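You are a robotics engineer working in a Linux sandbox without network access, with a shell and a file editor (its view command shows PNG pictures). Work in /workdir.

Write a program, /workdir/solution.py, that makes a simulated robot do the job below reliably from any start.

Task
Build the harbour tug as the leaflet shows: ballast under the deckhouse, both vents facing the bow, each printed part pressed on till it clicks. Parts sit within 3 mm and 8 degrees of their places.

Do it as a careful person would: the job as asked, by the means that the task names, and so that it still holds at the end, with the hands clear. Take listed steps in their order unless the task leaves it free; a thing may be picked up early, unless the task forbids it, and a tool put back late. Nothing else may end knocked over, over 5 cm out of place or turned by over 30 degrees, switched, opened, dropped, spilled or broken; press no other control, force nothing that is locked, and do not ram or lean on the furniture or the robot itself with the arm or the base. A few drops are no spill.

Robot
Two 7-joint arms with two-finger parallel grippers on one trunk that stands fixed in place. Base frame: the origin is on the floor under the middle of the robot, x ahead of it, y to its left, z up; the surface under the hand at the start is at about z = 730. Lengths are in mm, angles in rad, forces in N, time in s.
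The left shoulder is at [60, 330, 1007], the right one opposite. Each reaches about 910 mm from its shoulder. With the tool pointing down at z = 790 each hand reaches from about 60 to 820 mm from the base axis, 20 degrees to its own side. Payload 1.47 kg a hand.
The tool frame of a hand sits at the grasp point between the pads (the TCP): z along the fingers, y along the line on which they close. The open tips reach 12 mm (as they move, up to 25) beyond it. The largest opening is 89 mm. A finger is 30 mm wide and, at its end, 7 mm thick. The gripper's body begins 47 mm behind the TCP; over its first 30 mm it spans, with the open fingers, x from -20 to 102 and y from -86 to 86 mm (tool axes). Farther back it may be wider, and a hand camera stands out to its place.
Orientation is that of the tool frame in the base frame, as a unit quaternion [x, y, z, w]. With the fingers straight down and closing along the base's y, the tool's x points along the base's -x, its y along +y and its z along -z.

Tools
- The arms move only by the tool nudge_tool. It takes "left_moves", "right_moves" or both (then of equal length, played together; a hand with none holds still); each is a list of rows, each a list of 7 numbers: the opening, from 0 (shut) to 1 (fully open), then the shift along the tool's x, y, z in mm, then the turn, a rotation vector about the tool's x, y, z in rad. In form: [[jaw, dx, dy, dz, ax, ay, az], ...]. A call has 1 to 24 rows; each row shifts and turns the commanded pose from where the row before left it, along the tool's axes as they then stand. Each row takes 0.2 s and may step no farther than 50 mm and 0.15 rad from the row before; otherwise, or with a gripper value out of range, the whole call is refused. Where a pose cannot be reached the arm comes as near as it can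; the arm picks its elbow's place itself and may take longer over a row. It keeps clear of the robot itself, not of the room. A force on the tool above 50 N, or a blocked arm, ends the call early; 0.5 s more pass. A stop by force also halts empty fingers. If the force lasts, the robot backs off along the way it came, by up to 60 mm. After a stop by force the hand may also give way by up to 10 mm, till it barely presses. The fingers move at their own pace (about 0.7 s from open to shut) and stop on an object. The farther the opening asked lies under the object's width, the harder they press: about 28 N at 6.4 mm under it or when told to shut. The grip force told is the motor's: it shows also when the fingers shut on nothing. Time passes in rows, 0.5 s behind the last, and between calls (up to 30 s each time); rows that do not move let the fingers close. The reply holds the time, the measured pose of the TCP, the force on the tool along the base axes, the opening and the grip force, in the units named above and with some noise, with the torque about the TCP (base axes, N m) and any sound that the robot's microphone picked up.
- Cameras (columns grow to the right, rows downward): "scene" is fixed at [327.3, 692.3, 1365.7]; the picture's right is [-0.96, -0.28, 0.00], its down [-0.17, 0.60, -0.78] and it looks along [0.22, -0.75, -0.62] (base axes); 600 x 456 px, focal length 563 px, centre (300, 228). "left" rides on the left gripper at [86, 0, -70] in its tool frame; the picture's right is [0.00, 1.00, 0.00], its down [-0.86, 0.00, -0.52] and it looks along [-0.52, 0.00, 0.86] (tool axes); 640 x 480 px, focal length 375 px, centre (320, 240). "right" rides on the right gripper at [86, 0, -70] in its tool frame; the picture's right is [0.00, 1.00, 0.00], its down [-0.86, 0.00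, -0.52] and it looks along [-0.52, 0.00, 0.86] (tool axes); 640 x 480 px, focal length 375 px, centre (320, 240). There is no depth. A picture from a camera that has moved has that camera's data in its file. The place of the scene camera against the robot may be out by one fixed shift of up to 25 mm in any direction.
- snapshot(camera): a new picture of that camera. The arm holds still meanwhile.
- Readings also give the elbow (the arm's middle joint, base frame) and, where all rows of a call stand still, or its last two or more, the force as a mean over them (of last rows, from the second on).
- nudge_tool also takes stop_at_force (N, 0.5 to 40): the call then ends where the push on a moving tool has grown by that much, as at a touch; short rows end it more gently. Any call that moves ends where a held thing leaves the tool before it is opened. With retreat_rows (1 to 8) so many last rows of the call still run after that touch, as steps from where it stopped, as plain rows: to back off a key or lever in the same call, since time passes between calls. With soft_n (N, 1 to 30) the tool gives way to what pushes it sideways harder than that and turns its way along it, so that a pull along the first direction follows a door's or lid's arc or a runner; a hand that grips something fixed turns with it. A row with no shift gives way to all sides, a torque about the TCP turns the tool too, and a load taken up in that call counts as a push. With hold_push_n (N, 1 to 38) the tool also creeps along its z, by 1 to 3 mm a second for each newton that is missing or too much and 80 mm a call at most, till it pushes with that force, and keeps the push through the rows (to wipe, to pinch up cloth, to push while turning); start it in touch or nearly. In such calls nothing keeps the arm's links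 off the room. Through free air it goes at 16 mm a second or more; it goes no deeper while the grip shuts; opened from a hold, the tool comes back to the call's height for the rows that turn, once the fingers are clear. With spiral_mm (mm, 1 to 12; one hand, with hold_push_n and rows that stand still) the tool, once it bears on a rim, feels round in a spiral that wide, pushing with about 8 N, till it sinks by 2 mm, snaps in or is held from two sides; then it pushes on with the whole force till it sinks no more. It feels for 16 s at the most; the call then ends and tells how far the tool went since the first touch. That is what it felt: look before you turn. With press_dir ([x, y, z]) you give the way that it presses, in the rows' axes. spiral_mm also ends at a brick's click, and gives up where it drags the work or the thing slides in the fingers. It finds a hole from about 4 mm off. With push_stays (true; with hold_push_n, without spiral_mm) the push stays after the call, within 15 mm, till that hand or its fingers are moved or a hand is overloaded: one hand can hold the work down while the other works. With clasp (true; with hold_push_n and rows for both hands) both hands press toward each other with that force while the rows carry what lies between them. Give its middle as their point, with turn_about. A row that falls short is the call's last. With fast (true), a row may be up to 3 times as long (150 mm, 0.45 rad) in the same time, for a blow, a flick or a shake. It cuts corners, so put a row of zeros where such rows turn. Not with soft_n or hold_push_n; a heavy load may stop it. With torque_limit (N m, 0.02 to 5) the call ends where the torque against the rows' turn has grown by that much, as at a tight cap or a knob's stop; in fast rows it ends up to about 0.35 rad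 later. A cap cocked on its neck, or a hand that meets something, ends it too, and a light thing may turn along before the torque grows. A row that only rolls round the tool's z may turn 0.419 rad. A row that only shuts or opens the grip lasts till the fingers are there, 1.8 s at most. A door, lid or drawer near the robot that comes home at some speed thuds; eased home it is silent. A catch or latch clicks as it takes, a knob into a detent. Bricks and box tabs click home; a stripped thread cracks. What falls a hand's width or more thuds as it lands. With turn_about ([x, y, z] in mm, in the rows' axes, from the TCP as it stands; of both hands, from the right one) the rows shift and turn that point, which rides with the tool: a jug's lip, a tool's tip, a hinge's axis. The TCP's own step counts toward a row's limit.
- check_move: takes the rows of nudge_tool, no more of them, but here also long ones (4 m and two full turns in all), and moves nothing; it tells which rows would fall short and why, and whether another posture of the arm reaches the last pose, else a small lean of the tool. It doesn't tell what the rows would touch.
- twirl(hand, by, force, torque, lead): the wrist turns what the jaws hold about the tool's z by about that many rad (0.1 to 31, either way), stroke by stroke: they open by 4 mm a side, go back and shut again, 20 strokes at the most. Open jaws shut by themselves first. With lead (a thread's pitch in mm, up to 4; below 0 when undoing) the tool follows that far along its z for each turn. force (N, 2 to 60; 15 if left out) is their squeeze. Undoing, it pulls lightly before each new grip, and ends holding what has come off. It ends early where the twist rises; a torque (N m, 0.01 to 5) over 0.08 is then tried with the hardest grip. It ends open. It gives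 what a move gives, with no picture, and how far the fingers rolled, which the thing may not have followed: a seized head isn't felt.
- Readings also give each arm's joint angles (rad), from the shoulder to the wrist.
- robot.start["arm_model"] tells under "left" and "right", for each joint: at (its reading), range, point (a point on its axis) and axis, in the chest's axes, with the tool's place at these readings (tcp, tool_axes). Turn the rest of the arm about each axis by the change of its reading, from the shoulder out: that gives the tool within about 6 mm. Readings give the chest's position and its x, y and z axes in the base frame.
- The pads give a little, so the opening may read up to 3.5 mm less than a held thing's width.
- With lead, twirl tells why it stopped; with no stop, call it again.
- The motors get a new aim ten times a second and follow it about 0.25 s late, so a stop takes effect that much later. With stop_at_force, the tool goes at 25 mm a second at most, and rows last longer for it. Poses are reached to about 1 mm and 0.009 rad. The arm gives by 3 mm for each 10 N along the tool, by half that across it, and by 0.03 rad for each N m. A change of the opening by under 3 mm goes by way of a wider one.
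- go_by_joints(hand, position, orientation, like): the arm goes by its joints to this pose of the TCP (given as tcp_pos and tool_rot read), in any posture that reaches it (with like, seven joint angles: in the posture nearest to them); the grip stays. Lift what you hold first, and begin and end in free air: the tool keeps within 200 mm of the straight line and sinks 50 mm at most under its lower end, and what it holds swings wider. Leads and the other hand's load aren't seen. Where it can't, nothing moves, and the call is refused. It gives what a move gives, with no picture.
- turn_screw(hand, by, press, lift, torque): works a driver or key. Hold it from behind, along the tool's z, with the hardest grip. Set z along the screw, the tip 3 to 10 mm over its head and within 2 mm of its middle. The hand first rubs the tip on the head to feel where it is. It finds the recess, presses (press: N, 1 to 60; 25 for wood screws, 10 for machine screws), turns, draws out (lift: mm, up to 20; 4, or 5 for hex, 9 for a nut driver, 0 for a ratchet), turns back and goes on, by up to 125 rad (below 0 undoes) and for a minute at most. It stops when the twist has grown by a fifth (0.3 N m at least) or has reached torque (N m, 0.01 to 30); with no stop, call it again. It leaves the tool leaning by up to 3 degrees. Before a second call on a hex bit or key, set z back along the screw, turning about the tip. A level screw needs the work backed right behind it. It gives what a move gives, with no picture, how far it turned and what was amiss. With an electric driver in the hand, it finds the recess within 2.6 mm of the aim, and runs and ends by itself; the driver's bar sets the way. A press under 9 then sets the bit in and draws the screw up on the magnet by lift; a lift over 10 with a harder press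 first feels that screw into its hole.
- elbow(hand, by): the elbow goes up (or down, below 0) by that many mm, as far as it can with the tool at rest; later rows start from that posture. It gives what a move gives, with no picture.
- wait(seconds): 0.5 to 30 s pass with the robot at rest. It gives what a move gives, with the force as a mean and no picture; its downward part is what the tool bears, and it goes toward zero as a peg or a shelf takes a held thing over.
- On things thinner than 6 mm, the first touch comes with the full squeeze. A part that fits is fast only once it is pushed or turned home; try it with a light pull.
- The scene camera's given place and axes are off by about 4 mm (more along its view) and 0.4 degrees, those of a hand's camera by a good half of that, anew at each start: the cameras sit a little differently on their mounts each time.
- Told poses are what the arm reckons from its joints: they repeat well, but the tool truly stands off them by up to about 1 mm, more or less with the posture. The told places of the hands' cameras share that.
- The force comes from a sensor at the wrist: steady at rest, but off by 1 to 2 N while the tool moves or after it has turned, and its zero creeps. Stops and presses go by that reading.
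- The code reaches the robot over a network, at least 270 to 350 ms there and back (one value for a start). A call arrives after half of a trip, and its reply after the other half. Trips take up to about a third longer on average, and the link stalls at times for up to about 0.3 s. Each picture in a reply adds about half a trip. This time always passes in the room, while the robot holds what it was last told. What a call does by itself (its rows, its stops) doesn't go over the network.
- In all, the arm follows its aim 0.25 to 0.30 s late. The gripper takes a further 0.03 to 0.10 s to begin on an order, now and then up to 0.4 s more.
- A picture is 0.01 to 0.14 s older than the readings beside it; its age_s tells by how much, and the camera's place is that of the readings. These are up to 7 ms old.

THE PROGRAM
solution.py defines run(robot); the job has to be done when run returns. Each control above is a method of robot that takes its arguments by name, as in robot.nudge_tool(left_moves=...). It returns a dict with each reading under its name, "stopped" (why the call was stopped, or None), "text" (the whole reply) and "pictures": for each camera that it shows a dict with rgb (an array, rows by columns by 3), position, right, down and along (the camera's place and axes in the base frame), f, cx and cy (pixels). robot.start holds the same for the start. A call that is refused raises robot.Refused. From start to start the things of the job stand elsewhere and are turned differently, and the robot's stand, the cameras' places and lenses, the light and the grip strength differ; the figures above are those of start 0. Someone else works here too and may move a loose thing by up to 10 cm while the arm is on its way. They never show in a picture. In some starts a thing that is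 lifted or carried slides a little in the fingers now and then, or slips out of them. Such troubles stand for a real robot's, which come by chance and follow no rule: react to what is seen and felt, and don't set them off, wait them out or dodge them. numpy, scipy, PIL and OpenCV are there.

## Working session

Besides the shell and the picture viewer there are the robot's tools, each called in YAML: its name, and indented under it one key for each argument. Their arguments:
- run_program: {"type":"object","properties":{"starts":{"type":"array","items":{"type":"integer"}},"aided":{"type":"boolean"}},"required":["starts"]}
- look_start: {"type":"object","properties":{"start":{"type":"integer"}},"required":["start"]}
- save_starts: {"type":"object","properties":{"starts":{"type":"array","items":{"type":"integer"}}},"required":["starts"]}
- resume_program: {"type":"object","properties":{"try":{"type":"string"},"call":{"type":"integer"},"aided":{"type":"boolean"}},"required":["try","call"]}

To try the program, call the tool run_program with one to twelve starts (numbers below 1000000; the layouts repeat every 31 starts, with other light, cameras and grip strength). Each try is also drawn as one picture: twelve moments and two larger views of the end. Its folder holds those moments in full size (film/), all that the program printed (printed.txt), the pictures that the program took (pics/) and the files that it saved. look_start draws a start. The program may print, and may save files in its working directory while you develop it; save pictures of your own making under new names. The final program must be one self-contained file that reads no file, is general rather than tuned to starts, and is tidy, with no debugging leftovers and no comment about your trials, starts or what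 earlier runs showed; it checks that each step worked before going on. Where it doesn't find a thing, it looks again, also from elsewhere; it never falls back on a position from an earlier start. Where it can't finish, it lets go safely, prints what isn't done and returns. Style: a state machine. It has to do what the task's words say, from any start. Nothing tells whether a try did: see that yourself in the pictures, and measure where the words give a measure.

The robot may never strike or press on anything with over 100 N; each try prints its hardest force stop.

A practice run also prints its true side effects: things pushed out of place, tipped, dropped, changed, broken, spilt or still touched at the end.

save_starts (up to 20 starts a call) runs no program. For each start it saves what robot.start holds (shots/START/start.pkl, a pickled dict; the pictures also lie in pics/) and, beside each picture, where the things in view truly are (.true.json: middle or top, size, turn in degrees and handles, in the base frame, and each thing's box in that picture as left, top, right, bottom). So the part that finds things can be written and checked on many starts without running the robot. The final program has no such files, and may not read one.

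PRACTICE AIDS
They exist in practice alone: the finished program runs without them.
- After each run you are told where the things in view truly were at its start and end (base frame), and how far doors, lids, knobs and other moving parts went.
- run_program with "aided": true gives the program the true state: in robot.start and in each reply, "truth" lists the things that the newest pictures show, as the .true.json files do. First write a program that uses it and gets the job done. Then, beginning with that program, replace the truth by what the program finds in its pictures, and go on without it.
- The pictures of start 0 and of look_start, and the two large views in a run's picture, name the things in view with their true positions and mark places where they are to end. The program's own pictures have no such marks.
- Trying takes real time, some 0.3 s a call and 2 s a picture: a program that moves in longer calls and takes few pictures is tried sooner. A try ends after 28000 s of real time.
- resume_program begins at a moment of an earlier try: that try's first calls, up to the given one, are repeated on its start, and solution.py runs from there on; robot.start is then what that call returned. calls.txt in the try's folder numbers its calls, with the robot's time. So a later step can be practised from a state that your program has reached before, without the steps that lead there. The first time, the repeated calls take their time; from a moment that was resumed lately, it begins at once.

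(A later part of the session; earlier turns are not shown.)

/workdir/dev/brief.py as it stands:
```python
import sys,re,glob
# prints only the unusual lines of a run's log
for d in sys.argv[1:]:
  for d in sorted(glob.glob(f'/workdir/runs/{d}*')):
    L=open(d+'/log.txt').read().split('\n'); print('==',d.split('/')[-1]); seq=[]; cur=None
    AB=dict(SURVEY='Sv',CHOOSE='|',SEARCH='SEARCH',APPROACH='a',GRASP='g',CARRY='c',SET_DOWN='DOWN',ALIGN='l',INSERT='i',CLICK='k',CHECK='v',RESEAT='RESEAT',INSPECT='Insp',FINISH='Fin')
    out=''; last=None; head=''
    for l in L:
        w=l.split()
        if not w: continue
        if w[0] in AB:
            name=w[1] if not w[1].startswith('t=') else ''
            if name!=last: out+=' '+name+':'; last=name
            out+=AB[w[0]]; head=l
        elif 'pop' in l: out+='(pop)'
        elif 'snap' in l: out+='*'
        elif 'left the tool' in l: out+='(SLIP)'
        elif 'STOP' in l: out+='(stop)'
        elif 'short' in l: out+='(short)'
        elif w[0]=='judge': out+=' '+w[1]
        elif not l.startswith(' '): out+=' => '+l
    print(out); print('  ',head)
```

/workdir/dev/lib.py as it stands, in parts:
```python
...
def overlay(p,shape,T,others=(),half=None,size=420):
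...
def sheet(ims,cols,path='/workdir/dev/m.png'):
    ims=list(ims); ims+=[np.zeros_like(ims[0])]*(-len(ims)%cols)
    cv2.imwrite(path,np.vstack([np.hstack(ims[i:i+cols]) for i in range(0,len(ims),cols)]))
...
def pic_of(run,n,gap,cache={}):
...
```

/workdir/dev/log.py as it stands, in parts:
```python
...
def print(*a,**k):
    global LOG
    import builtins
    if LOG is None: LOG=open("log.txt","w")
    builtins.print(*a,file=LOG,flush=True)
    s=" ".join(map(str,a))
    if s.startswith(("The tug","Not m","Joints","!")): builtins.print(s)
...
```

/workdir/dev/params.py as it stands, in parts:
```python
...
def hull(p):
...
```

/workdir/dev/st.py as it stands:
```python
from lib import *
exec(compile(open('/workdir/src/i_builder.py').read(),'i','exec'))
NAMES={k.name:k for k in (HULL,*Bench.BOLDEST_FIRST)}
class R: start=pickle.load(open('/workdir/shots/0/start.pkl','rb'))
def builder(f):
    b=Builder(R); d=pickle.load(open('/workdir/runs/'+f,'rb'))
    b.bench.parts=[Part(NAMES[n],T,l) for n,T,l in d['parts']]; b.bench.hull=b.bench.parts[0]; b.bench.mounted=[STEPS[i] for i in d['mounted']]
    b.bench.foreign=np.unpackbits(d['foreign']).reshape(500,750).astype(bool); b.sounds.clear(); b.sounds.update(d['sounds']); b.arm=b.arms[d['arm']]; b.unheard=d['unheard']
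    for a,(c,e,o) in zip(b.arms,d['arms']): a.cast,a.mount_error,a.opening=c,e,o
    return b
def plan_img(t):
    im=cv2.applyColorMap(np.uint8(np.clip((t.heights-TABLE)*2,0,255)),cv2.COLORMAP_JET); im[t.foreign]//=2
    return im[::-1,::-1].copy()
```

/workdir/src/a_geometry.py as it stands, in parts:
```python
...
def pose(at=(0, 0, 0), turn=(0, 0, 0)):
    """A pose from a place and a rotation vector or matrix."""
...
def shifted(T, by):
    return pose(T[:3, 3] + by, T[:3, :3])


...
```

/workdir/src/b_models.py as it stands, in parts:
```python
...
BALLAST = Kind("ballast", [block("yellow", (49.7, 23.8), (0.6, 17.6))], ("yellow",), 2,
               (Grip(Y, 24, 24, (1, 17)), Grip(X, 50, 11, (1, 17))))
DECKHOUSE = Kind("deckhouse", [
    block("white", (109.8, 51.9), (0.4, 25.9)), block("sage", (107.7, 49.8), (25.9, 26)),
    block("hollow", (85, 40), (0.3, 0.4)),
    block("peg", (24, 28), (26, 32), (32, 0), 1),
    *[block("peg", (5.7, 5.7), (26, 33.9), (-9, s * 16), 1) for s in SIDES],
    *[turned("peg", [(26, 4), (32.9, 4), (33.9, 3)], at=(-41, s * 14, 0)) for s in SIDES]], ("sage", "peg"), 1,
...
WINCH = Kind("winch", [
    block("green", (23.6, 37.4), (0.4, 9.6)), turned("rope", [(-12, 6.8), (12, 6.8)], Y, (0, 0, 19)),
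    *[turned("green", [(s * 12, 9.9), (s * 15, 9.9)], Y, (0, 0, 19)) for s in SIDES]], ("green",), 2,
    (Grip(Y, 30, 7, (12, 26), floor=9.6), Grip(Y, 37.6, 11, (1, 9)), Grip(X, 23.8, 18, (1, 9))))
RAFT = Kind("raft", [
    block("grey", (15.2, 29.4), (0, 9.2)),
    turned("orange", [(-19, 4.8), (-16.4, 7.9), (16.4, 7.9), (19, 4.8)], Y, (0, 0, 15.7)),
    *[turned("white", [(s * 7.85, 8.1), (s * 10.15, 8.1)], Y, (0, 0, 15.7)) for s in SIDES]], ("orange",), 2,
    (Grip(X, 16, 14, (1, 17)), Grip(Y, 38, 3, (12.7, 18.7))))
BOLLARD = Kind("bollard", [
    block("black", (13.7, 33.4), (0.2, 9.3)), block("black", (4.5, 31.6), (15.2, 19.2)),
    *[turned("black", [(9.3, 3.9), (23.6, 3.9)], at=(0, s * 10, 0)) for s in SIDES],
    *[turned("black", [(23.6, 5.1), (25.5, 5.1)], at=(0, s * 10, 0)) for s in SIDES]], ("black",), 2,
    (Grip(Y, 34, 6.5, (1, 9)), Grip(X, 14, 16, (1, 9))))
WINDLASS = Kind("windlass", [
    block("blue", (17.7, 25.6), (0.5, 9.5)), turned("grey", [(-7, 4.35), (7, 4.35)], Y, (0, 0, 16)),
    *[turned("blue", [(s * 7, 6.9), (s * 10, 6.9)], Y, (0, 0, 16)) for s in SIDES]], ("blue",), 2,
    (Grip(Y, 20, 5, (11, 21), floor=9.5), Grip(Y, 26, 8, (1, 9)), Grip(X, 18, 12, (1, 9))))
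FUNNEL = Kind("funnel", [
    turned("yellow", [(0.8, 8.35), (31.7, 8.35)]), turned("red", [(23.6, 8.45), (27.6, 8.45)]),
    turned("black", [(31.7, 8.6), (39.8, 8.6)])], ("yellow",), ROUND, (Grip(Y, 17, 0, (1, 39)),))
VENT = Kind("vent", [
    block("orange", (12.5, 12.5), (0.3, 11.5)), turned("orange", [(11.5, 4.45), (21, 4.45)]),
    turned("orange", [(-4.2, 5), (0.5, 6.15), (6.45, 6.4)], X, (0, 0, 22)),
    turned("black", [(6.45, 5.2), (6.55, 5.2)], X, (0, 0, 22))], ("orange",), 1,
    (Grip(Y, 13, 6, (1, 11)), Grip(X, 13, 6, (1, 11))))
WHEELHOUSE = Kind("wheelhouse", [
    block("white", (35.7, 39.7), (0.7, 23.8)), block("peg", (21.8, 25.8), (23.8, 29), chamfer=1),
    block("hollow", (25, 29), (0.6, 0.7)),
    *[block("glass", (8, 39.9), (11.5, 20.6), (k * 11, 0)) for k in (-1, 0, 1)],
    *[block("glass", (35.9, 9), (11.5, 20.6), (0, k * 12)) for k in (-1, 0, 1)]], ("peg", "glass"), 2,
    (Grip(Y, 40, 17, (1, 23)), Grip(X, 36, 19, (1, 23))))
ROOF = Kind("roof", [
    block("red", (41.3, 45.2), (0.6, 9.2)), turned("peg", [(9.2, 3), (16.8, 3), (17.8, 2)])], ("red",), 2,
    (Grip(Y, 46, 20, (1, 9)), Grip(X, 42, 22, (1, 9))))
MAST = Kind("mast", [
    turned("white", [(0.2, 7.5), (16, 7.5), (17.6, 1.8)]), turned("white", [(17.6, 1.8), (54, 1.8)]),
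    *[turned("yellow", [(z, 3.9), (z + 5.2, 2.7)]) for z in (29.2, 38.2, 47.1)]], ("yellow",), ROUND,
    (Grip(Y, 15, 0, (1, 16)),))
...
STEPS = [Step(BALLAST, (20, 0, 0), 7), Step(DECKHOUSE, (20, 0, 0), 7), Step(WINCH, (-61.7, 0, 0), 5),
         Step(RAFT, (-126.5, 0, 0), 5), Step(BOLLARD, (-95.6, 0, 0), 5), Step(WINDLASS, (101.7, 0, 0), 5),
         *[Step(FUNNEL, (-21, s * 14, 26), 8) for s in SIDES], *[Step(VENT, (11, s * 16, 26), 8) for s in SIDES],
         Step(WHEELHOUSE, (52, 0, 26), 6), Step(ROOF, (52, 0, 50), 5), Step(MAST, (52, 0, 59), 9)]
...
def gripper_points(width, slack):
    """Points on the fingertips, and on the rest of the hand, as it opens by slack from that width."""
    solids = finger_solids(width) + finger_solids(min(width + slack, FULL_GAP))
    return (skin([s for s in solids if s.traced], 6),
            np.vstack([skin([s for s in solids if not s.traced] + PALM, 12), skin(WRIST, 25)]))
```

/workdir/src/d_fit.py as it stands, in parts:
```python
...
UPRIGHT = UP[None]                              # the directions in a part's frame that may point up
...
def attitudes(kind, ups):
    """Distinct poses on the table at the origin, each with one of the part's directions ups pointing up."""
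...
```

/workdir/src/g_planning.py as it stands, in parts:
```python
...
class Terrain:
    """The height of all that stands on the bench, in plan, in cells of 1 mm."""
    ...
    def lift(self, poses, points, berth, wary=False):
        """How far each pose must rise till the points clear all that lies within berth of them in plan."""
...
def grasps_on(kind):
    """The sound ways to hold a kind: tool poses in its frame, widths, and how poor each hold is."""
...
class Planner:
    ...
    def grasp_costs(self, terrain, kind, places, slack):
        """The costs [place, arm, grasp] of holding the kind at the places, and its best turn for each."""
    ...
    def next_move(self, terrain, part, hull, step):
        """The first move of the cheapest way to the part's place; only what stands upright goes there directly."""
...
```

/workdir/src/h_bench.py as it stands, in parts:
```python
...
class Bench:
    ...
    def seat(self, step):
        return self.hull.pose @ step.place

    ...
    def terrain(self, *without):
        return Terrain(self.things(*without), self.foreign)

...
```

```bash
cd /workdir; python dev/brief.py 032 | cut -c1-1500; for s in 184 167; do echo == $s; grep -n "DROP\|truth \[\|STOP\|gave\|elbow.*moved [1-9]" runs/032_start$s/log.txt | sed 's/      / /' | cut -c1-150; done
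```

```text
== 032_start167
 ballast:Sv|agc|SEARCH|agcDOWN|agcliv deckhouse:|agc|SEARCH|agcli*v winch:|agc|SEARCH|a|a|a|SEARCH|agcDOWN|agcDOWN|agcli*v raft:|agc|SEARCH|k*v bollard:|a(short)gcDOWN|agc|SEARCH(short)(short)(short)|agcli*v windlass:|agc(short)(short)|SEARCH(short)(short)(short)(short)(short)(short)(short)|a(short)gc(short)|c(short)|c(short)|c(short)|c(short)|c(short)|c(short)|c(short)|c(short)|c(short)|c(short)|c(short)|c(short)|c(short)|c(short)|c(short)|c(short)|c(short)|Fin(short)(stop)(short) => Not mounted: windlass, funnel, funnel, vent, vent, wheelhouse, roof, mast
   FINISH windlass t=1308 call=644 pic=109 cpu=289 {'snap': 4}
== 032_start184
 ballast:Sv|agc|SEARCH|kv deckhouse:|agc|SEARCH|agcli*v winch:|agc|SEARCH|k*v raft:|agc|SEARCH|agc(SLIP)(short)|SEARCH|agcli*v bollard:|agc|SEARCH(short)(short)(short)(short)|SEARCH(short)(short)(short)(short)(short)(short)(short)(short)(short)(short)(short)(short)|SEARCH|k*v windlass:|agc|SEARCH|agc(pop)|SEARCH(SLIP)(short)|RESEAT*|agcDOWN|agcli*v funnel:|agc|SEARCH|k*v|agc|SEARCH|k*v vent:|agc|SEARCH|agclik*v|agcDOWN|agc|SEARCH||SEARCH||SEARCH||SEARCH|agcDOWN|agclik*v wheelhouse:|agc|SEARCH|agclik*v roof:|agc|SEARCH|agclik*v mast:|agc|c|SEARCH||SEARCH||SEARCH||SEARCH||Fin => ! gave up mast :|Insp 0.49/454 0.54/229 0.47/221 0.59/141 0.25/87 0.33/120 0.35/134 0.54/97 0.64/94 0.26/102 0.76/157 0.01/172 mast:|SEARCH||SEARCH||SEARCH||SEARCH||Fin => ! gave up mast :|Fin => Joints not heard to click: 1
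   FINISH  t=3684 call=1656 pic=293 cpu=1038 {'snap': 12, 'pop': 1}
== 184
30: DROP ballast u=0.04 [612.2 -57.7 789.3] 
34: find ballast ([611.0, -57.0, 779.0], [1.0, 0.0, -10.0]) 0.59/93 4s pic 13 truth [[610.0, -58.0, 781.0]]
36: find ballast ([611.0, -58.0, 780.0], [0.0, -0.0, -10.0]) 0.56/199 6s pic 16 truth [[610.0, -58.0, 781.0]]
56: DROP deckhouse u=0.46 [532.2  54.7 807. ] 
63: find deckhouse ([517.0, 113.0, 745.0], [0.0, 0.0, 10.0]) 0.67/564 3s pic 22 truth [[517.0, 113.0, 747.0]]
66: find deckhouse ([517.0, 113.0, 745.0], [0.0, -0.0, 10.0]) 0.75/1049 4s pic 25 truth [[517.0, 113.0, 747.0]]
102: DROP winch u=0.43 [ 623.5 -139.4  820.5] 
109: find winch ([623.0, -139.0, 786.0], [-0.0, 0.0, 10.0]) 0.52/218 4s pic 36 truth [[623.0, -139.0, 788.0]]
111: find winch ([623.0, -139.0, 786.0], [0.0, 0.0, 10.0]) 0.48/411 6s pic 39 truth [[623.0, -139.0, 788.0]]
130: DROP raft u=0.59 [607.8 -80.5 829.8] 
138: find raft ([510.0, -122.0, 741.0], [-0.0, -0.0, 10.0]) 0.42/206 14s pic 45 truth [[510.0, -121.0, 742.0]]
139: find raft ([510.0, -122.0, 740.0], [0.0, 0.0, 10.0]) 0.54/476 8s pic 48 truth [[510.0, -121.0, 742.0]]
149:  STOP stopped in row 1 (right hand): the held thing left the tool; the commanded pose is now the [ 598.8 -193.4  832.6] 0.0
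156: find raft ([526.0, -231.0, 741.0], [0.0, 0.0, 10.0]) 0.44/219 14s pic 53 truth [[526.0, -230.0, 742.0]]
157: find raft ([526.0, -231.0, 740.0], [-0.0, 0.0, 10.0]) 0.55/394 6s pic 56 truth [[526.0, -230.0, 742.0]]
188: DROP bollard u=0.33 [ 626.1 -172.4  823.5] 
203: find hull ([597.0, -94.0, 758.0], [0.0, -0.0, 10.0]) 0.04/1839 8s pic 69 truth [[613.0, -77.0, 757.0]]
207: find hull ([623.0, -156.0, 758.0], [0.0, 0.0, 10.0]) 0.04/3552 11s pic 72 truth [[613.0, -77.0, 757.0]]
209: find hull ([608.0, -93.0, 757.0], [0.0, -0.0, 10.0]) 0.04/922 4s pic 73 truth [[613.0, -77.0, 757.0]]
211: find hull ([613.0, -78.0, 756.0], [0.0, -0.0, 10.0]) 0.34/1093 4s pic 74 truth [[613.0, -77.0, 757.0]]
215: find hull ([620.0, -125.0, 756.0], [-0.0, 0.0, 10.0]) 0.05/3489 12s pic 77 truth [[613.0, -77.0, 757.0]]
217: find hull ([613.0, -115.0, 757.0], [0.0, 0.0, 10.0]) 0.03/1159 4s pic 78 truth [[613.0, -77.0, 757.0]]
219: find hull ([645.0, -200.0, 757.0], [-0.0, -0.0, 10.0]) 0.03/1181 4s pic 79 truth [[613.0, -77.0, 757.0]]
221: find hull ([620.0, -125.0, 756.0], [0.0, 0.0, 10.0]) 0.05/1163 4s pic 80 truth [[613.0, -77.0, 757.0]]
223: find hull ([610.0, -62.0, 757.0], [0.0, 0.0, 10.0]) 0.22/553 5s pic 81 truth [[613.0, -77.0, 757.0]]
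227: find hull ([613.0, -78.0, 756.0], [0.0, 0.0, 10.0]) 0.48/3883 12s pic 84 truth [[613.0, -77.0, 757.0]]
234: find bollard ([627.0, -173.0, 785.0], [0.0, 0.0, 10.0]) 0.49/114 6s pic 86 truth [[627.0, -172.0, 786.0]]
236: find bollard ([627.0, -173.0, 784.0], [0.0, 0.0, 10.0]) 0.54/181 6s pic 89 truth [[627.0, -172.0, 786.0]]
255: DROP windlass u=0.36 [598.9  21.8 827.2] 
261: find windlass ([618.0, 16.0, 787.0], [-0.0, -0.0, 10.0]) 0.42/144 9s pic 95 truth [[619.0, 15.0, 786.0]]
264: find windlass ([619.0, 14.0, 785.0], [-1.0, 4.0, 9.0]) 0.35/276 24s pic 98 truth [[619.0, 15.0, 786.0]]
279:  STOP stopped in row 1 (right hand): the held thing left the tool; the commanded pose is now the [614.9  23.2 856.1] 0.0
283: find windlass ([609.0, 22.0, 776.0], [2.0, 1.0, -10.0]) 0.31/99 9s pic 103 truth [[607.0, 24.0, 786.0]]
284: find windlass ([607.0, 24.0, 783.0], [-2.0, -2.0, 10.0]) 0.35/270 26s pic 106 truth [[607.0, 24.0, 786.0]]
341: DROP funnel u=0.37 [ 602.3 -101.7  828.7] 
345: find funnel ([603.0, -101.0, 817.0], [-0.0, -0.0, 10.0]) 0.53/137 3s pic 122 truth [[603.0, -100.0, 819.0], [739.0, 28.0, 750.0]]
347: find funnel ([603.0, -101.0, 817.0], [-0.0, -0.0, 10.0]) 0.50/336 5s pic 125 truth [[603.0, -100.0, 819.0], [739.0, 28.0, 750.0]]
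365: DROP funnel u=0.26 [629.3 -97.  860.3] 
372: find funnel ([630.0, -96.0, 817.0], [0.0, -0.0, 10.0]) 0.48/135 2s pic 131 truth [[602.0, -100.0, 818.0], [630.0, -96.0, 819.0]]
374: find funnel ([630.0, -97.0, 817.0], [0.0, -0.0, 10.0]) 0.51/332 5s pic 134 truth [[602.0, -100.0, 818.0], [630.0, -96.0, 819.0]]
391: DROP vent u=0.76 [533.8  38.1 802.8] 
397: find vent ([527.0, 102.0, 743.0], [0.0, 0.0, 10.0]) 0.67/84 1s pic 140 truth [[527.0, 103.0, 744.0], [791.0, 231.0, 744.0]]
399: find vent ([527.0, 103.0, 743.0], [-0.0, 0.0, 10.0]) 0.66/189 2s pic 143 truth [[527.0, 103.0, 744.0], [791.0, 231.0, 744.0]]
447: DROP vent u=0.71 [576.8 -15.1 840.9] 
451: find vent ([538.0, 22.0, 755.0], [1.0, 0.0, -10.0]) 0.35/67 11s pic 158 truth [[596.0, -69.0, 812.0], [538.0, 22.0, 762.0]]
453: find vent ([538.0, 22.0, 751.0], [0.0, 0.0, -10.0]) 0.34/130 30s pic 161 truth [[596.0, -69.0, 812.0], [538.0, 22.0, 762.0]]
460: find vent ([538.0, 23.0, 755.0], [1.0, -0.0, -10.0]) 0.34/68 11s pic 163 truth [[596.0, -69.0, 812.0], [538.0, 22.0, 762.0]]
462: find vent ([537.0, 23.0, 755.0], [-1.0, 1.0, -10.0]) 0.34/157 28s pic 166 truth [[596.0, -69.0, 812.0], [538.0, 22.0, 762.0]]
469: find vent ([537.0, 23.0, 756.0], [2.0, 0.0, -10.0]) 0.34/70 11s pic 168 truth [[596.0, -69.0, 812.0], [538.0, 22.0, 762.0]]
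471: find vent ([538.0, 23.0, 752.0], [-0.0, 0.0, -10.0]) 0.27/155 26s pic 171 truth [[596.0, -69.0, 812.0], [538.0, 22.0, 762.0]]
473: find vent ([534.0, 36.0, 741.0], [-1.0, -1.0, 10.0]) 0.57/28 3s pic 172 truth [[596.0, -69.0, 812.0], [538.0, 22.0, 762.0]]
475: find vent ([538.0, 22.0, 757.0], [-2.0, 1.0, -10.0]) 0.28/207 30s pic 175 truth [[596.0, -69.0, 812.0], [538.0, 22.0, 762.0]]
476: find vent ([556.0, 26.0, 754.0], [5.0, 5.0, 7.0]) 0.45/32 5s pic 176 truth [[596.0, -69.0, 812.0], [538.0, 22.0, 762.0]]
478: find vent ([538.0, 22.0, 752.0], [-0.0, 0.0, -10.0]) 0.25/161 34s pic 179 truth [[596.0, -69.0, 812.0], [538.0, 22.0, 762.0]]
479: find vent ([597.0, 490.0, 730.0], [3.0, -8.0, 5.0]) 0.06/62 7s pic 180 truth [[596.0, -69.0, 812.0], [538.0, 22.0, 762.0]]
481: find vent ([619.0, -208.0, 788.0], [4.0, 1.0, -9.0]) 0.45/26 5s pic 181 truth [[596.0, -69.0, 812.0], [538.0, 22.0, 762.0]]
483: find vent ([626.0, -206.0, 785.0], [-9.0, -3.0, -2.0]) 0.14/33 38s pic 184 truth [[596.0, -69.0, 812.0], [538.0, 22.0, 762.0]]
484: find vent ([641.0, -92.0, 815.0], [3.0, 1.0, -10.0]) 0.09/42 9s pic 185 truth [[596.0, -69.0, 812.0], [538.0, 22.0, 762.0]]
486: find vent ([591.0, 492.0, 729.0], [-7.0, -7.0, 2.0]) 0.11/45 6s pic 186 truth [[596.0, -69.0, 812.0], [538.0, 22.0, 762.0]]
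487: find vent ([590.0, -103.0, 784.0], [0.0, -5.0, 8.0]) 0.05/37 5s pic 187 truth [[596.0, -69.0, 812.0], [538.0, 22.0, 762.0]]
490: find vent ([596.0, 71.0, 751.0], [-10.0, 0.0, 1.0]) 0.04/29 8s pic 188 truth [[596.0, -69.0, 812.0], [538.0, 22.0, 762.0]]
491: find vent ([644.0, -201.0, 783.0], [4.0, 3.0, -9.0]) 0.18/19 7s pic 189 truth [[596.0, -69.0, 812.0], [538.0, 22.0, 762.0]]
494: find vent ([530.0, 60.0, 730.0], [-9.0, 0.0, -4.0]) 0.27/30 20s pic 192 truth [[596.0, -69.0, 812.0], [538.0, 22.0, 762.0]]
495: find vent ([676.0, 479.0, 745.0], [7.0, -7.0, 3.0]) 0.11/47 6s pic 193 truth [[596.0, -69.0, 812.0], [538.0, 22.0, 762.0]]
497: find vent ([655.0, -200.0, 790.0], [6.0, 2.0, -8.0]) 0.11/37 4s pic 194 truth [[596.0, -69.0, 812.0], [538.0, 22.0, 762.0]]
499: find vent ([382.0, 492.0, 732.0], [-7.0, 7.0, 2.0]) 0.11/61 6s pic 195 truth [[596.0, -69.0, 812.0], [538.0, 22.0, 762.0]]
501: find vent ([579.0, -206.0, 757.0], [8.0, -2.0, -5.0]) 0.11/53 3s pic 196 truth [[596.0, -69.0, 812.0], [538.0, 22.0, 762.0]]
503: find vent ([916.0, 483.0, 744.0], [-0.0, -0.0, 10.0]) 0.04/72 4s pic 197 truth [[596.0, -69.0, 812.0], [538.0, 22.0, 762.0]]
505: find vent ([972.0, -312.0, 744.0], [-0.0, -0.0, 10.0]) 0.03/48 4s pic 198 truth [[596.0, -69.0, 812.0], [538.0, 22.0, 762.0]]
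507: find vent None 0.00/0 0s pic 199 truth [[596.0, -69.0, 812.0], [538.0, 22.0, 762.0]]
508: find vent ([536.0, 488.0, 744.0], [-0.0, -0.0, 10.0]) 0.05/75 1s pic 200 truth [[596.0, -69.0, 812.0], [538.0, 22.0, 762.0]]
509: find vent None 0.00/0 0s pic 201 truth [[596.0, -69.0, 812.0], [538.0, 22.0, 762.0]]
518: find vent ([537.0, 23.0, 754.0], [1.0, 0.0, -10.0]) 0.35/70 7s pic 203 truth [[596.0, -69.0, 812.0], [538.0, 22.0, 762.0]]
520: find vent ([538.0, 21.0, 752.0], [2.0, 0.0, -10.0]) 0.28/169 18s pic 206 truth [[596.0, -69.0, 812.0], [538.0, 22.0, 762.0]]
522: find vent ([535.0, 36.0, 741.0], [-1.0, -1.0, 10.0]) 0.55/28 1s pic 207 truth [[596.0, -69.0, 812.0], [538.0, 22.0, 762.0]]
524: find vent ([538.0, 22.0, 761.0], [-0.0, 0.0, 10.0]) 0.53/233 4s pic 210 truth [[596.0, -69.0, 812.0], [538.0, 22.0, 762.0]]
571: DROP wheelhouse u=0.97 [553.7 -20.  827.7] 
575: find wheelhouse ([478.0, -10.0, 743.0], [0.0, 0.0, 10.0]) 0.55/196 4s pic 225 truth [[478.0, -10.0, 744.0]]
576: find wheelhouse ([478.0, -10.0, 744.0], [-0.0, -0.0, 10.0]) 0.61/419 9s pic 228 truth [[478.0, -10.0, 744.0]]
608: DROP roof u=0.59 [690.7 -95.4 860.4] 
613: find roof ([732.0, -154.0, 738.0], [-0.0, -0.0, 10.0]) 0.69/200 1s pic 239 truth [[732.0, -153.0, 739.0]]
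614: elbow -0.41 -> -0.03 moved 1.1
617: find roof ([732.0, -154.0, 738.0], [-0.0, 0.0, 10.0]) 0.61/355 4s pic 242 truth [[732.0, -153.0, 739.0]]
651: DROP mast u=0.04 [604.4 -23.9 848.8] held
660: find mast ([503.0, 73.0, 735.0], [4.0, 9.0, -1.0]) 0.41/171 4s pic 253 truth [[503.0, 73.0, 737.0]]
662: find mast ([503.0, 73.0, 734.0], [7.0, 7.0, -0.0]) 0.41/294 14s pic 256 truth [[503.0, 73.0, 737.0]]
668: find mast ([503.0, 74.0, 734.0], [6.0, 8.0, -1.0]) 0.47/182 3s pic 258 truth [[503.0, 73.0, 737.0]]
670: find mast ([503.0, 74.0, 735.0], [9.0, 5.0, -0.0]) 0.37/301 15s pic 261 truth [[503.0, 73.0, 737.0]]
676: find mast ([502.0, 74.0, 734.0], [8.0, 6.0, -1.0]) 0.45/179 3s pic 263 truth [[503.0, 73.0, 737.0]]
678: find mast ([503.0, 74.0, 736.0], [8.0, 6.0, -0.0]) 0.41/308 15s pic 266 truth [[503.0, 73.0, 737.0]]
684: find mast ([503.0, 74.0, 734.0], [6.0, 8.0, -1.0]) 0.45/184 5s pic 268 truth [[503.0, 73.0, 737.0]]
686: find mast ([502.0, 73.0, 736.0], [6.0, 8.0, -0.0]) 0.37/301 14s pic 271 truth [[503.0, 73.0, 737.0]]
690:! gave up mast
709: find mast ([503.0, 74.0, 735.0], [10.0, 2.0, -1.0]) 0.39/179 5s pic 275 truth [[503.0, 73.0, 737.0]]
710: find mast ([503.0, 73.0, 734.0], [5.0, 8.0, -1.0]) 0.36/307 15s pic 278 truth [[503.0, 73.0, 737.0]]
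717: find mast ([503.0, 73.0, 735.0], [7.0, 7.0, -1.0]) 0.44/176 5s pic 280 truth [[503.0, 73.0, 737.0]]
718: find mast ([503.0, 74.0, 735.0], [7.0, 7.0, -0.0]) 0.38/311 14s pic 283 truth [[503.0, 73.0, 737.0]]
725: find mast ([504.0, 74.0, 735.0], [10.0, 2.0, -1.0]) 0.42/187 5s pic 285 truth [[503.0, 73.0, 737.0]]
726: find mast ([503.0, 74.0, 735.0], [9.0, 5.0, -0.0]) 0.35/298 14s pic 288 truth [[503.0, 73.0, 737.0]]
733: find mast ([502.0, 73.0, 735.0], [5.0, 9.0, -1.0]) 0.43/177 5s pic 290 truth [[503.0, 73.0, 737.0]]
734: find mast ([503.0, 73.0, 734.0], [10.0, 2.0, -0.0]) 0.39/303 17s pic 293 truth [[503.0, 73.0, 737.0]]
738:! gave up mast
== 167
28: DROP ballast u=0.94 [657.3  88.6 803.8] 
35: find ballast ([673.0, 122.0, 787.0], [0.0, -1.0, -10.0]) 0.61/169 4s pic 13 truth [[672.0, 122.0, 787.0]]
38: find ballast ([673.0, 122.0, 787.0], [-0.0, -0.0, 10.0]) 0.64/282 7s pic 16 truth [[672.0, 122.0, 787.0]]
86: DROP deckhouse u=0.47 [538.2 159.  801.6] 
91: find deckhouse ([506.0, 217.0, 747.0], [0.0, -0.0, 10.0]) 0.59/515 8s pic 31 truth [[506.0, 217.0, 747.0]]
92: find deckhouse ([506.0, 217.0, 747.0], [0.0, 0.0, 10.0]) 0.67/1045 5s pic 34 truth [[506.0, 217.0, 747.0]]
123: DROP winch u=0.96 [650.  238.7 799.8] 
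127: find winch ([659.0, 403.0, 740.0], [-10.0, 0.0, -2.0]) 0.63/137 5s pic 45 truth [[659.0, 404.0, 741.0]]
128: elbow -0.43 -> -0.07 moved 1.3
129: find winch ([659.0, 403.0, 741.0], [-10.0, 0.0, -2.0]) 0.34/413 17s pic 48 truth [[659.0, 404.0, 741.0]]
133: elbow 0.51 -> 0.07 moved 1.0
151: find winch ([659.0, 404.0, 740.0], [-10.0, 0.0, -2.0]) 0.57/137 5s pic 54 truth [[659.0, 404.0, 741.0]]
153: find winch ([659.0, 403.0, 741.0], [-10.0, 0.0, -2.0]) 0.39/403 14s pic 57 truth [[659.0, 404.0, 741.0]]
216: DROP raft u=0.42 [656.6 208.4 803.3] 
222: find raft ([657.0, 209.0, 785.0], [-1.0, 0.0, 10.0]) 0.35/238 13s pic 76 truth [[657.0, 210.0, 785.0]]
223: elbow -0.41 -> -0.05 moved 1.0
224: find raft ([657.0, 209.0, 785.0], [-1.0, 0.0, 10.0]) 0.46/504 6s pic 79 truth [[657.0, 210.0, 785.0]]
255: DROP bollard u=0.74 [540.2 136.  797.3] 
259: find bollard ([486.0, 109.0, 743.0], [0.0, 0.0, 10.0]) 0.63/137 1s pic 89 truth [[486.0, 109.0, 743.0]]
268: find bollard ([486.0, 109.0, 743.0], [0.0, -0.0, 10.0]) 0.61/68 4s pic 92 truth [[486.0, 109.0, 743.0]]
313: DROP windlass u=0.12 [459.1 -47.5 801.9] 
322: find windlass ([460.0, -48.0, 741.0], [0.0, 0.0, 10.0]) 0.61/192 3s pic 103 truth [[460.0, -48.0, 741.0]]
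326: find windlass ([459.0, -48.0, 740.0], [0.0, 0.0, 10.0]) 0.65/270 5s pic 106 truth [[460.0, -48.0, 741.0]]
411:  STOP stopped in row 12 (right hand): the force on the tool changed by as much as was asked; the [493.1 -51.3 765.7] 20.0
```

```bash
cd /workdir; sed -n 146,153p runs/032_start184/log.txt | cut -c1-170;  sed -n 184,206p runs/032_start184/log.txt | cut -c1-170; echo; sed -n 236,270p runs/032_start167/log.txt | cut -c1-170; sed -n 303,322p runs/032_start167/log.txt | cut -c1-170
```

```text
      refit raft [-0.1 -0.1  0.   0.   0.   0.2] 0.37/247
CARRY raft t=654 call=324 pic=51 cpu=128 {'snap': 2}
      move right 16 mounts cost 0.9 at [ 511.1 -121.5  761.6] tilt 0 grasp [ 0.   0.  31.6] [ 0.  0. -1.] up [0. 0. 1.] 
       STOP stopped in row 1 (right hand): the held thing left the tool; the commanded pose is now the [ 598.8 -193.4  832.6] 0.0
       short [-32.  -14.3  -0.    0.2   0.2  -2. ] [0.17, 0.45, 0.09, 1.85, -0.05, 0.86, 0.12]
CHOOSE raft t=658 call=327 pic=51 cpu=128 {'snap': 2}
SEARCH raft t=658 call=327 pic=51 cpu=128 {'snap': 2}
      tug 0.52/982
GRASP bollard t=770 call=384 pic=64 cpu=156 {'snap': 3}
      refit bollard [ 0.1 -0.2  0.   0.   0.  -0.1] 0.56/176
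CARRY bollard t=778 call=388 pic=65 cpu=156 {'snap': 3}
      move left 34 mounts cost 3.3 at [645.9 294.8 759.5] tilt 12 grasp [ 0.6  0.  29.5] [-0.2  0.  -1. ] up [0. 0. 1.] 
      DROP bollard u=0.33 [ 626.1 -172.4  823.5] 
CHOOSE bollard t=790 call=394 pic=65 cpu=156 {'snap': 3}
SEARCH bollard t=790 call=394 pic=65 cpu=156 {'snap': 3}
       short [-18.6  -0.1  88.8   0.    0.    0. ] [0.64, 1.29, 0.22, 0.38, -0.07, 1.33, -0.72]
       short [169.   77.5  45.5  -3.6   6.3  57.1] [0.64, 1.23, 0.2, 0.43, -0.07, 1.35, -0.7]
       short [ 6.2 -2.2  0.5 -0.   0.7  2.3] [-0.14, 0.3, 0.41, 1.61, -0.2, 1.34, 2.43]
       short [-2.8 55.8 -0.2 -8.   2.9 90.7] [-0.14, 0.3, 0.41, 1.61, -0.2, 1.33, 2.43]
      tug 0.22/987
      refit windlass [0.1 0.1 0.  0.  0.  0.7] 0.49/70
      refit mast [0.2 0.1 0.  0.  0.  0. ] 0.47/62
CHOOSE bollard t=801 call=402 pic=67 cpu=158 {'snap': 3}
SEARCH bollard t=801 call=402 pic=67 cpu=158 {'snap': 3}
       short [ 81.8 -60.   -1.4  -0.1   0.4   2.3] [-0.14, 0.3, 0.41, 1.61, -0.2, 1.33, 2.43]
       short [ 46.5  88.3  -6.2  -9.9   2.4 105.8] [-0.14, 0.3, 0.41, 1.61, -0.2, 1.33, 2.43]
      refit windlass [0.  0.1 0.  0.  0.  0.3] 0.59/70
      find hull ([597.0, -94.0, 758.0], [0.0, -0.0, 10.0]) 0.04/1839 8s pic 69 truth [[613.0, -77.0, 757.0]]
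       short [ 54.2 -60.1  44.3  -0.1   0.4   2.3] [-0.14, 0.3, 0.41, 1.61, -0.2, 1.33, 2.43]
       short [ 58.8  36.4   3.1  -2.6   5.  101.1] [-0.14, 0.3, 0.41, 1.61, -0.2, 1.33, 2.43]
       short [36.5 85.9 12.9 -8.9  2.6 97.7] [-0.14, 0.3, 0.41, 1.61, -0.2, 1.33, 2.43]

      refit bollard [-0.4 -0.   0.   0.   0.   1.5] 0.66/86
      refit bollard [ 0.  -0.4  0.   0.   0.  -0.3] 0.71/146
GRASP bollard t=1006 call=467 pic=82 cpu=252 {'snap': 3}
      refit bollard [ 0.1 -0.1  0.   0.   0.  -0.2] 0.49/172
CARRY bollard t=1014 call=471 pic=83 cpu=252 {'snap': 3}
      move left 14 [450.   50.  729.8] cost 7.4 at [758.1 153.4 757.8] tilt 0 grasp [ 0.   7.1 27.8] [ 0.  0. -1.] up [0. 0. 1.] 
SET_DOWN bollard t=1029 call=477 pic=83 cpu=253 {'snap': 3}
      hold [-0.1 -0.1  0.8 -0.2  0.1 -0.1] ['0.77', '0.77'] True 14.0
      press [ 0.   0.3 -6.4] over floor 5.5 [-0.6  0.4  2.4]
CHOOSE bollard t=1038 call=485 pic=84 cpu=253 {'snap': 3}
APPROACH bollard t=1038 call=485 pic=84 cpu=253 {'snap': 3}
      move left 34 mounts cost 1.4 at [450.1  50.3 756.9] tilt 0 grasp [ 0.   0.  26.9] [ 0.  0. -1.] up [0. 0. 1.] 
      refit windlass [ 0.1  0.7  0.   0.   0.  -1.2] 0.66/94
      refit bollard [0.3 0.7 0.  0.  0.  0.4] 0.58/103
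      refit bollard [-0.6  0.2  0.   0.   0.  -0.4] 0.59/161
GRASP bollard t=1047 call=491 pic=86 cpu=255 {'snap': 3}
      refit bollard [ 0.2 -0.   0.   0.   0.  -0.1] 0.48/193
CARRY bollard t=1054 call=495 pic=87 cpu=256 {'snap': 3}
      move left 34 mounts cost 1.4 at [450.3  51.2 757.2] tilt 0 grasp [ 0.4 -0.  27.2] [ 0.  0. -1.] up [0. 0. 1.] 
      DROP bollard u=0.74 [540.2 136.  797.3] 
CHOOSE bollard t=1062 call=499 pic=87 cpu=256 {'snap': 3}
SEARCH bollard t=1062 call=499 pic=87 cpu=256 {'snap': 3}
      tug 0.49/1106
      find bollard ([486.0, 109.0, 743.0], [0.0, 0.0, 10.0]) 0.63/137 1s pic 89 truth [[486.0, 109.0, 743.0]]
      elbow -0.46 -> -0.11 moved 0.7
      elbow -1.22 -> -1.22 moved 0.2
      elbow -1.29 -> -1.29 moved 0.1
       short [-107.  -113.9   -1.6   -2.7    0.4   76.3] [2.15, -1.42, -1.25, 2.37, 1.96, -1.65, -3.06]
      elbow -1.53 -> -1.53 moved 0.4
      elbow -1.81 -> -1.73 moved 0.4
       short [ 43.   98.7  15.2   1.2  -5.5 -64.6] [3.06, -1.28, -1.55, 1.53, 1.87, -1.65, -1.55]
       short [-160.6   63.4    7.3   -8.6   -9.3  103. ] [3.06, -1.28, -1.55, 1.53, 1.86, -1.64, -1.57]
      find bollard ([486.0, 109.0, 743.0], [0.0, -0.0, 10.0]) 0.61/68 4s pic 92 truth [[486.0, 109.0, 743.0]]
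CHOOSE bollard t=1120 call=531 pic=92 cpu=263 {'snap': 3}
APPROACH bollard t=1120 call=531 pic=92 cpu=263 {'snap': 3}
      elbow -1.78 -> -1.73 moved 0.7
      refit mast [-0.2 -0.9  0.   0.   0.  -0. ] 0.47/74
      refit windlass [0.  0.  0.  0.  0.  0.9] 0.61/148
      refit windlass [ 0.4 -0.2  0.   0.   0.  -0. ] 0.49/183
GRASP windlass t=1229 call=595 pic=100 cpu=270 {'snap': 4}
      refit windlass [0.1 0.1 0.  0.  0.  0. ] 0.46/211
CARRY windlass t=1236 call=599 pic=101 cpu=271 {'snap': 4}
      move right 20 mounts cost 1.1 at [426.2 -54.3 765.3] tilt 0 grasp [-4.7  0.  35.3] [-0.  0. -1.] up [0. 0. 1.] 
       short [-57.6 -11.3   5.3   0.    0.1  56.1] [3.06, -1.42, -1.52, 1.52, 1.71, -1.63, -1.56]
       short [ -60.1 -151.9  -15.3   -0.8   -0.4  153.8] [3.06, -1.42, -1.52, 1.52, 1.71, -1.63, -1.58]
      DROP windlass u=0.12 [459.1 -47.5 801.9] 
CHOOSE windlass t=1243 call=604 pic=101 cpu=271 {'snap': 4}
SEARCH windlass t=1243 call=604 pic=101 cpu=271 {'snap': 4}
       short [-0.7  2.2 72.9  0.4  0.2  0. ] [3.06, -1.35, -1.5, 1.49, 1.78, -1.65, -1.6]
       short [11.2 17.2 65.3 -0.7  3.7 91.6] [3.06, -1.27, -1.51, 1.47, 1.85, -1.65, -1.66]
       short [-0.8  2.4 26.8  1.  -0.   0. ] [3.06, -1.21, -1.51, 1.43, 1.92, -1.66, -1.69]
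       short [-63.5   2.1  43.4   6.6  -8.4 -93.5] [3.06, -1.17, -1.53, 1.41, 1.95, -1.66, -1.68]
      refit vent [ 0.7  0.2  0.   0.   0.  -2.2] 0.60/53
      refit mast [-0.5  0.4  0.   0.   0.  -0. ] 0.39/66
      find windlass ([460.0, -48.0, 741.0], [0.0, 0.0, 10.0]) 0.61/192 3s pic 103 truth [[460.0, -48.0, 741.0]]
```

```bash
cd /workdir/dev; grep -n "^CHOOSE mast" ../runs/032_start184/log.txt | head -5; cat > s2.py <<'EOF'
from st import *
run='032_start184'
fs=sorted(glob.glob(f'/workdir/runs/{run}/state*'))
for f in fs[::-1]:
    b=builder(f[14:]); part=[p for p in b.bench.parts if p.kind is MAST]
    if part and not part[0].lost and part[0].pose[2,2]<.5 and len(b.bench.mounted)==12: break
part=part[0]; bench=b.bench; print(f,part.pose,MAST.stances)
g,w,poor=grasps_on(MAST); tools=(part.pose@MAST.turns[:,None]@g).reshape(-1,4,4); ter=bench.terrain(part)
tips,hand=gripper_points(15,10)
ok1=(tools[:,2,2]<-.45)&(abs(tools[:,2,1])<.6); ok2=ter.lift(tools,tips,1)<-1.5; ok3=ter.lift(tools,hand,5)<-3
print(len(g),ok1.sum(),(ok1&ok2).sum(),(ok1&ok2&ok3).sum())
t=time.time(); m=b.planner.next_move(ter,part,bench.hull.pose,STEPS[-1]); print(m,time.time()-t)
(mount,),_=b.planner.grasp_costs(ter,MAST,[bench.seat(STEPS[-1])],4); print(np.isfinite(mount).sum())
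ims=[overlay(pic_of(run,n,88.8),MAST.shape,part.pose,half=60) for n in (254,255,256)]
b2=builder([f for f in fs if int(f[-8:-4])>0][0][14:])
for n in (159,160,161):
    p=pic_of(run,n,88.8); ims.append(overlay(p,VENT.shape,pose((538,22,747.5)),half=50))
sheet(ims,3)
EOF
OMP_NUM_THREADS=1 python s2.py
```

```text
641:CHOOSE mast t=3111 call=1426 pic=248 cpu=849 {'snap': 12, 'pop': 1}
652:CHOOSE mast t=3147 call=1444 pic=251 cpu=850 {'snap': 12, 'pop': 1}
655:CHOOSE mast t=3148 call=1445 pic=251 cpu=851 {'snap': 12, 'pop': 1}
663:CHOOSE mast t=3200 call=1471 pic=256 cpu=871 {'snap': 12, 'pop': 1}
664:CHOOSE mast t=3200 call=1471 pic=256 cpu=874 {'snap': 12, 'pop': 1}
/workdir/runs/032_start184/state_0033.pkl [[   1.     -0.09    0.    639.66]
 [   0.09    1.      0.   -280.51]
 [   0.      0.      1.    730.  ]
 [   0.      0.      0.      1.  ]] [[ 0.    0.    1.  ]
 [ 0.   -0.   -1.  ]
 [ 0.7   0.7  -0.11]]
1050 6160 2560 1470
Move(arm=<lib.Arm object at 0x7fe8075828d0>, grasp=array([[-0.71, -0.71,  0.  ,  0.  ],
       [-0.71,  0.71,  0.  ,  0.  ],
       [ 0.  ,  0.  , -1.  , 26.94],
       [ 0.  ,  0.  ,  0.  ,  1.  ]]), width=np.int64(15), to=array([[  0.71,   0.71,   0.  ,  52.  ],
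       [ -0.71,   0.71,   0.  ,   0.  ],
       [  0.  ,   0.  ,   1.  , 101.5 ],
       [  0.  ,   0.  ,   0.  ,   1.  ]]), mounts=np.True_, cost=np.float64(1.0205017638145426), skew=np.float64(0.0)) 0.2774691581726074
770
```

View /workdir/dev/m.png

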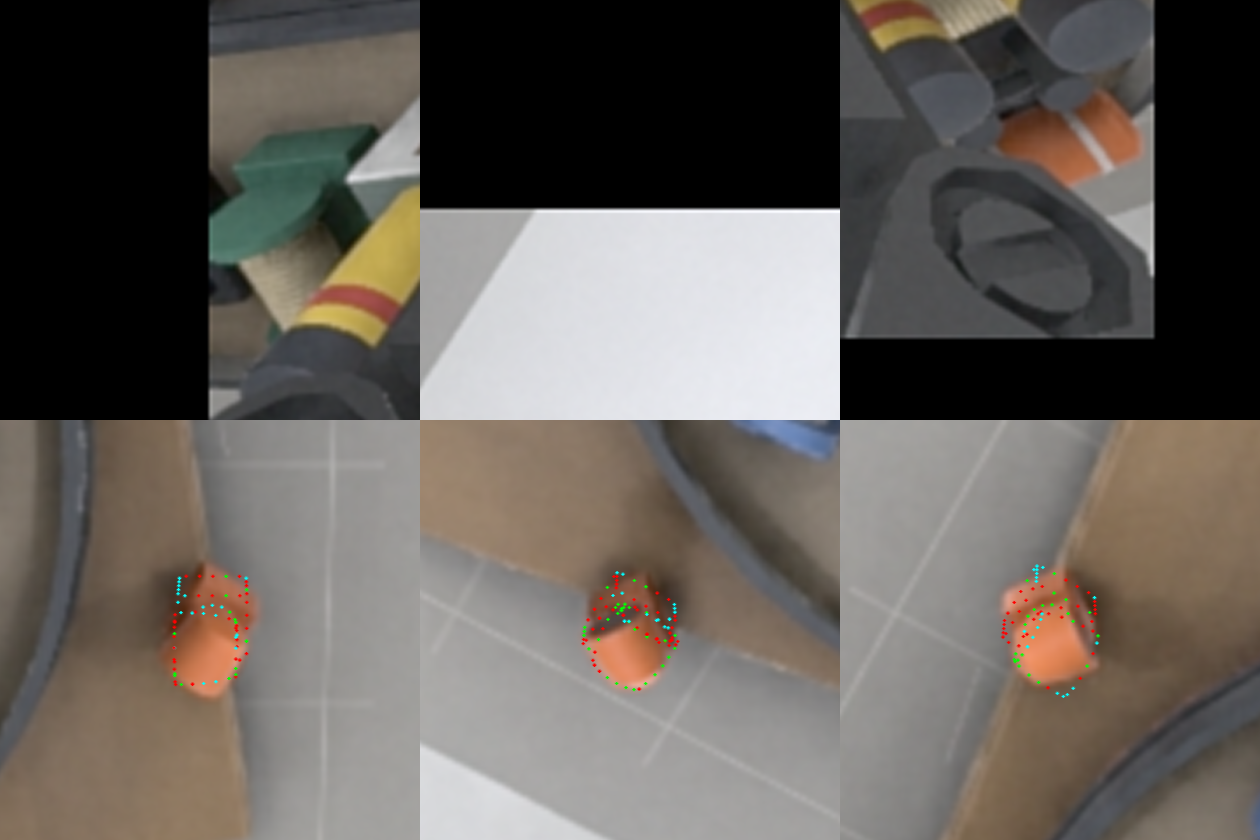

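```bash
cd /workdir/dev; cat > s2.py <<'EOF'
from st import *
run='032_start184'
b=builder(run+'/state_1471.pkl'); part=[p for p in b.bench.parts if p.kind is MAST][0]; bench=b.bench; print(part.pose)
g,w,poor=grasps_on(MAST); tools=(part.pose@MAST.turns[:,None]@g).reshape(-1,4,4); ter=bench.terrain(part)
tips,hand=gripper_points(15,10)
ok1=(tools[:,2,2]<-.45)&(abs(tools[:,2,1])<.6); ok2=ter.lift(tools,tips,1)<-1.5; ok3=ter.lift(tools,hand,5)<-3
print(len(g),ok1.sum(),(ok1&ok2).sum(),(ok1&ok2&ok3).sum())
(pick,),_=b.planner.grasp_costs(ter,MAST,[part.pose],10); print('pick',np.isfinite(pick).sum(), sorted(set(np.degrees(np.arctan2(g[:,0,2],-g[:,2,2]))[np.isfinite(pick).any(0)].round())))
rests=b.planner.rests(ter,MAST,part.pose,UPRIGHT); put,_=b.planner.grasp_costs(ter,MAST,rests,10); print('put',np.isfinite(put).sum((1,2)), sorted(set(np.degrees(np.arctan2(g[:,0,2],-g[:,2,2]))[np.isfinite(put).any((0,1))].round())))
print('both',np.isfinite(put+pick).sum((1,2)))
t=time.time(); m=b.planner.next_move(ter,part,bench.hull.pose,STEPS[-1]); print(m,time.time()-t)
ims=[overlay(pic_of(run,n,88.8),MAST.shape,part.pose,half=60) for n in (254,255,256)]
sheet(ims,3)
EOF
OMP_NUM_THREADS=1 python s2.py
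```

```text
[[  0.55  -0.55   0.63 486.06]
 [  0.42  -0.47  -0.78  94.43]
 [  0.72   0.69  -0.03 737.93]
 [  0.     0.     0.     1.  ]]
1050 2100 290 230
pick 430 [np.float64(-144.0), np.float64(-132.0), np.float64(-120.0), np.float64(-108.0), np.float64(-96.0), np.float64(-84.0), np.float64(60.0), np.float64(72.0), np.float64(84.0), np.float64(96.0), np.float64(108.0), np.float64(120.0), np.float64(132.0)]
put [278 278 278 278 278 278] [np.float64(-60.0), np.float64(-48.0), np.float64(-36.0), np.float64(-24.0), np.float64(-12.0), np.float64(0.0), np.float64(12.0), np.float64(24.0), np.float64(36.0)]
both [0 0 0 0 0 0]
None 3.701805830001831
```

View /workdir/dev/m.png

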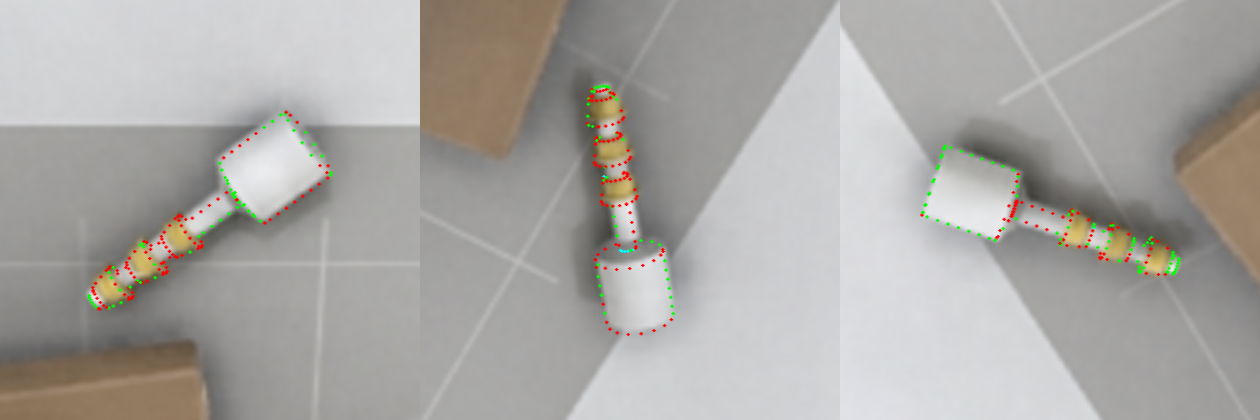

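```bash
cd /workdir/dev; cat > s3.py <<'EOF'
from st import *
b=builder('032_start184/state_1471.pkl'); bench=b.bench
ter=Terrain([],np.zeros((500,750),bool))
for kind in (BALLAST,DECKHOUSE,WINCH,RAFT,BOLLARD,WINDLASS,FUNNEL,VENT,WHEELHOUSE,ROOF,MAST):
    g,w,poor=grasps_on(kind); sets=[]
    for up in kind.stances:
        rests=[shifted(T,(480,0,0)) for T in attitudes(kind,up[None])][:12]
        put,_=b.planner.grasp_costs(ter,kind,rests,10); sets.append(np.isfinite(put).any((0,1)))
    level={0:0}
    for n in range(4):
        for i in range(len(sets)):
            if i not in level and any(l==n and (sets[i]&sets[j]).any() for j,l in list(level.items())): level[i]=n+1
    print(kind.name,[(np.round(u,1).tolist(),int(s.sum()),level.get(i),int((s&sets[0]).sum())) for i,(u,s) in enumerate(zip(kind.stances,sets))],flush=True)
    if kind is MAST:
        lean=np.degrees(np.arctan2(g[:,0,2],-g[:,2,2])).round()
        for s in sets: print(sorted(set(lean[s].tolist())))
EOF
OMP_NUM_THREADS=1 python s3.py
```

```text
ballast [([0.0, 0.0, 1.0], 324, 0, 324), ([-0.0, 0.0, -1.0], 326, 2, 0), ([-1.0, -0.0, -0.0], 598, 1, 42), ([0.0, -1.0, -0.0], 376, 1, 11)]
deckhouse [([0.0, 0.0, 1.0], 632, 0, 632), ([-0.0, 0.0, -1.0], 641, 2, 0), ([1.0, -0.0, 0.0], 638, 1, 113), ([-1.0, -0.0, -0.0], 638, 1, 113), ([0.0, 1.0, -0.0], 8, 1, 7), ([0.0, -1.0, -0.0], 8, 1, 7)]
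winch [([0.0, 0.0, 1.0], 357, 0, 357), ([0.0, -1.0, -0.2], 549, 1, 4), ([-1.0, -0.0, -0.2], 412, 1, 2), ([0.0, 0.0, -1.0], 641, 2, 0)]
raft [([0.0, 0.0, 1.0], 443, 0, 443), ([1.0, 0.0, 0.0], 302, 1, 7), ([-0.0, -0.9, 0.4], 514, 1, 82), ([0.0, -0.0, -1.0], 398, 2, 0), ([0.0, 1.0, -0.0], 558, 1, 28)]
bollard [([0.0, 0.0, 1.0], 166, 0, 166), ([-0.0, 0.0, -1.0], 610, 2, 0), ([0.0, -1.0, -0.1], 533, 1, 6), ([-1.0, -0.0, -0.1], 259, 3, 0)]
windlass [([0.0, 0.0, 1.0], 288, 0, 288), ([-0.0, 1.0, -0.2], 431, 1, 1), ([0.0, 0.0, -1.0], 571, 2, 0), ([0.0, -1.0, -0.0], 412, 1, 5), ([1.0, -0.0, 0.0], 312, 1, 1), ([1.0, -0.0, -0.2], 339, 2, 0)]
funnel [([0.0, 0.0, 1.0], 273, 0, 273), ([-0.0, 0.0, -1.0], 276, 2, 0), ([0.4, -0.9, 0.0], 333, 1, 16)]
vent [([0.0, 0.0, 1.0], 412, 0, 412), ([-1.0, 0.0, 0.0], 214, None, 0), ([0.0, 1.0, -0.0], 206, None, 0), ([0.0, -1.0, 0.0], 206, None, 0), ([1.0, -0.0, -0.1], 243, None, 0), ([0.2, -0.0, -1.0], 1194, None, 0)]
wheelhouse [([0.0, 0.0, 1.0], 421, 0, 421), ([-0.0, 0.0, -1.0], 563, 2, 0), ([-0.0, 1.0, 0.0], 580, 1, 52), ([1.0, 0.0, 0.0], 564, 1, 44)]
roof [([0.0, 0.0, 1.0], 179, 0, 179), ([1.0, -0.0, -0.0], 552, 1, 10), ([0.0, -1.0, -0.0], 566, 1, 14), ([0.4, 0.0, -0.9], 377, 2, 0), ([-0.0, -0.4, -0.9], 375, 2, 0), ([-0.0, 0.0, -1.0], 475, 2, 0)]
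mast [([0.0, 0.0, 1.0], 139, 0, 139), ([0.0, -0.0, -1.0], 352, None, 0), ([0.7, 0.7, -0.1], 329, None, 0)]
[-60.0, -48.0, -36.0, -24.0, -12.0, 0.0, 12.0, 24.0, 36.0]
[-180.0, -168.0, -156.0, -144.0, -132.0, -120.0, 120.0, 132.0, 144.0, 156.0, 168.0]
[-156.0, -144.0, -132.0, -120.0, -108.0, -96.0, -84.0, -72.0, -60.0, 36.0, 48.0, 60.0, 72.0, 84.0, 96.0, 108.0, 120.0, 132.0]
```

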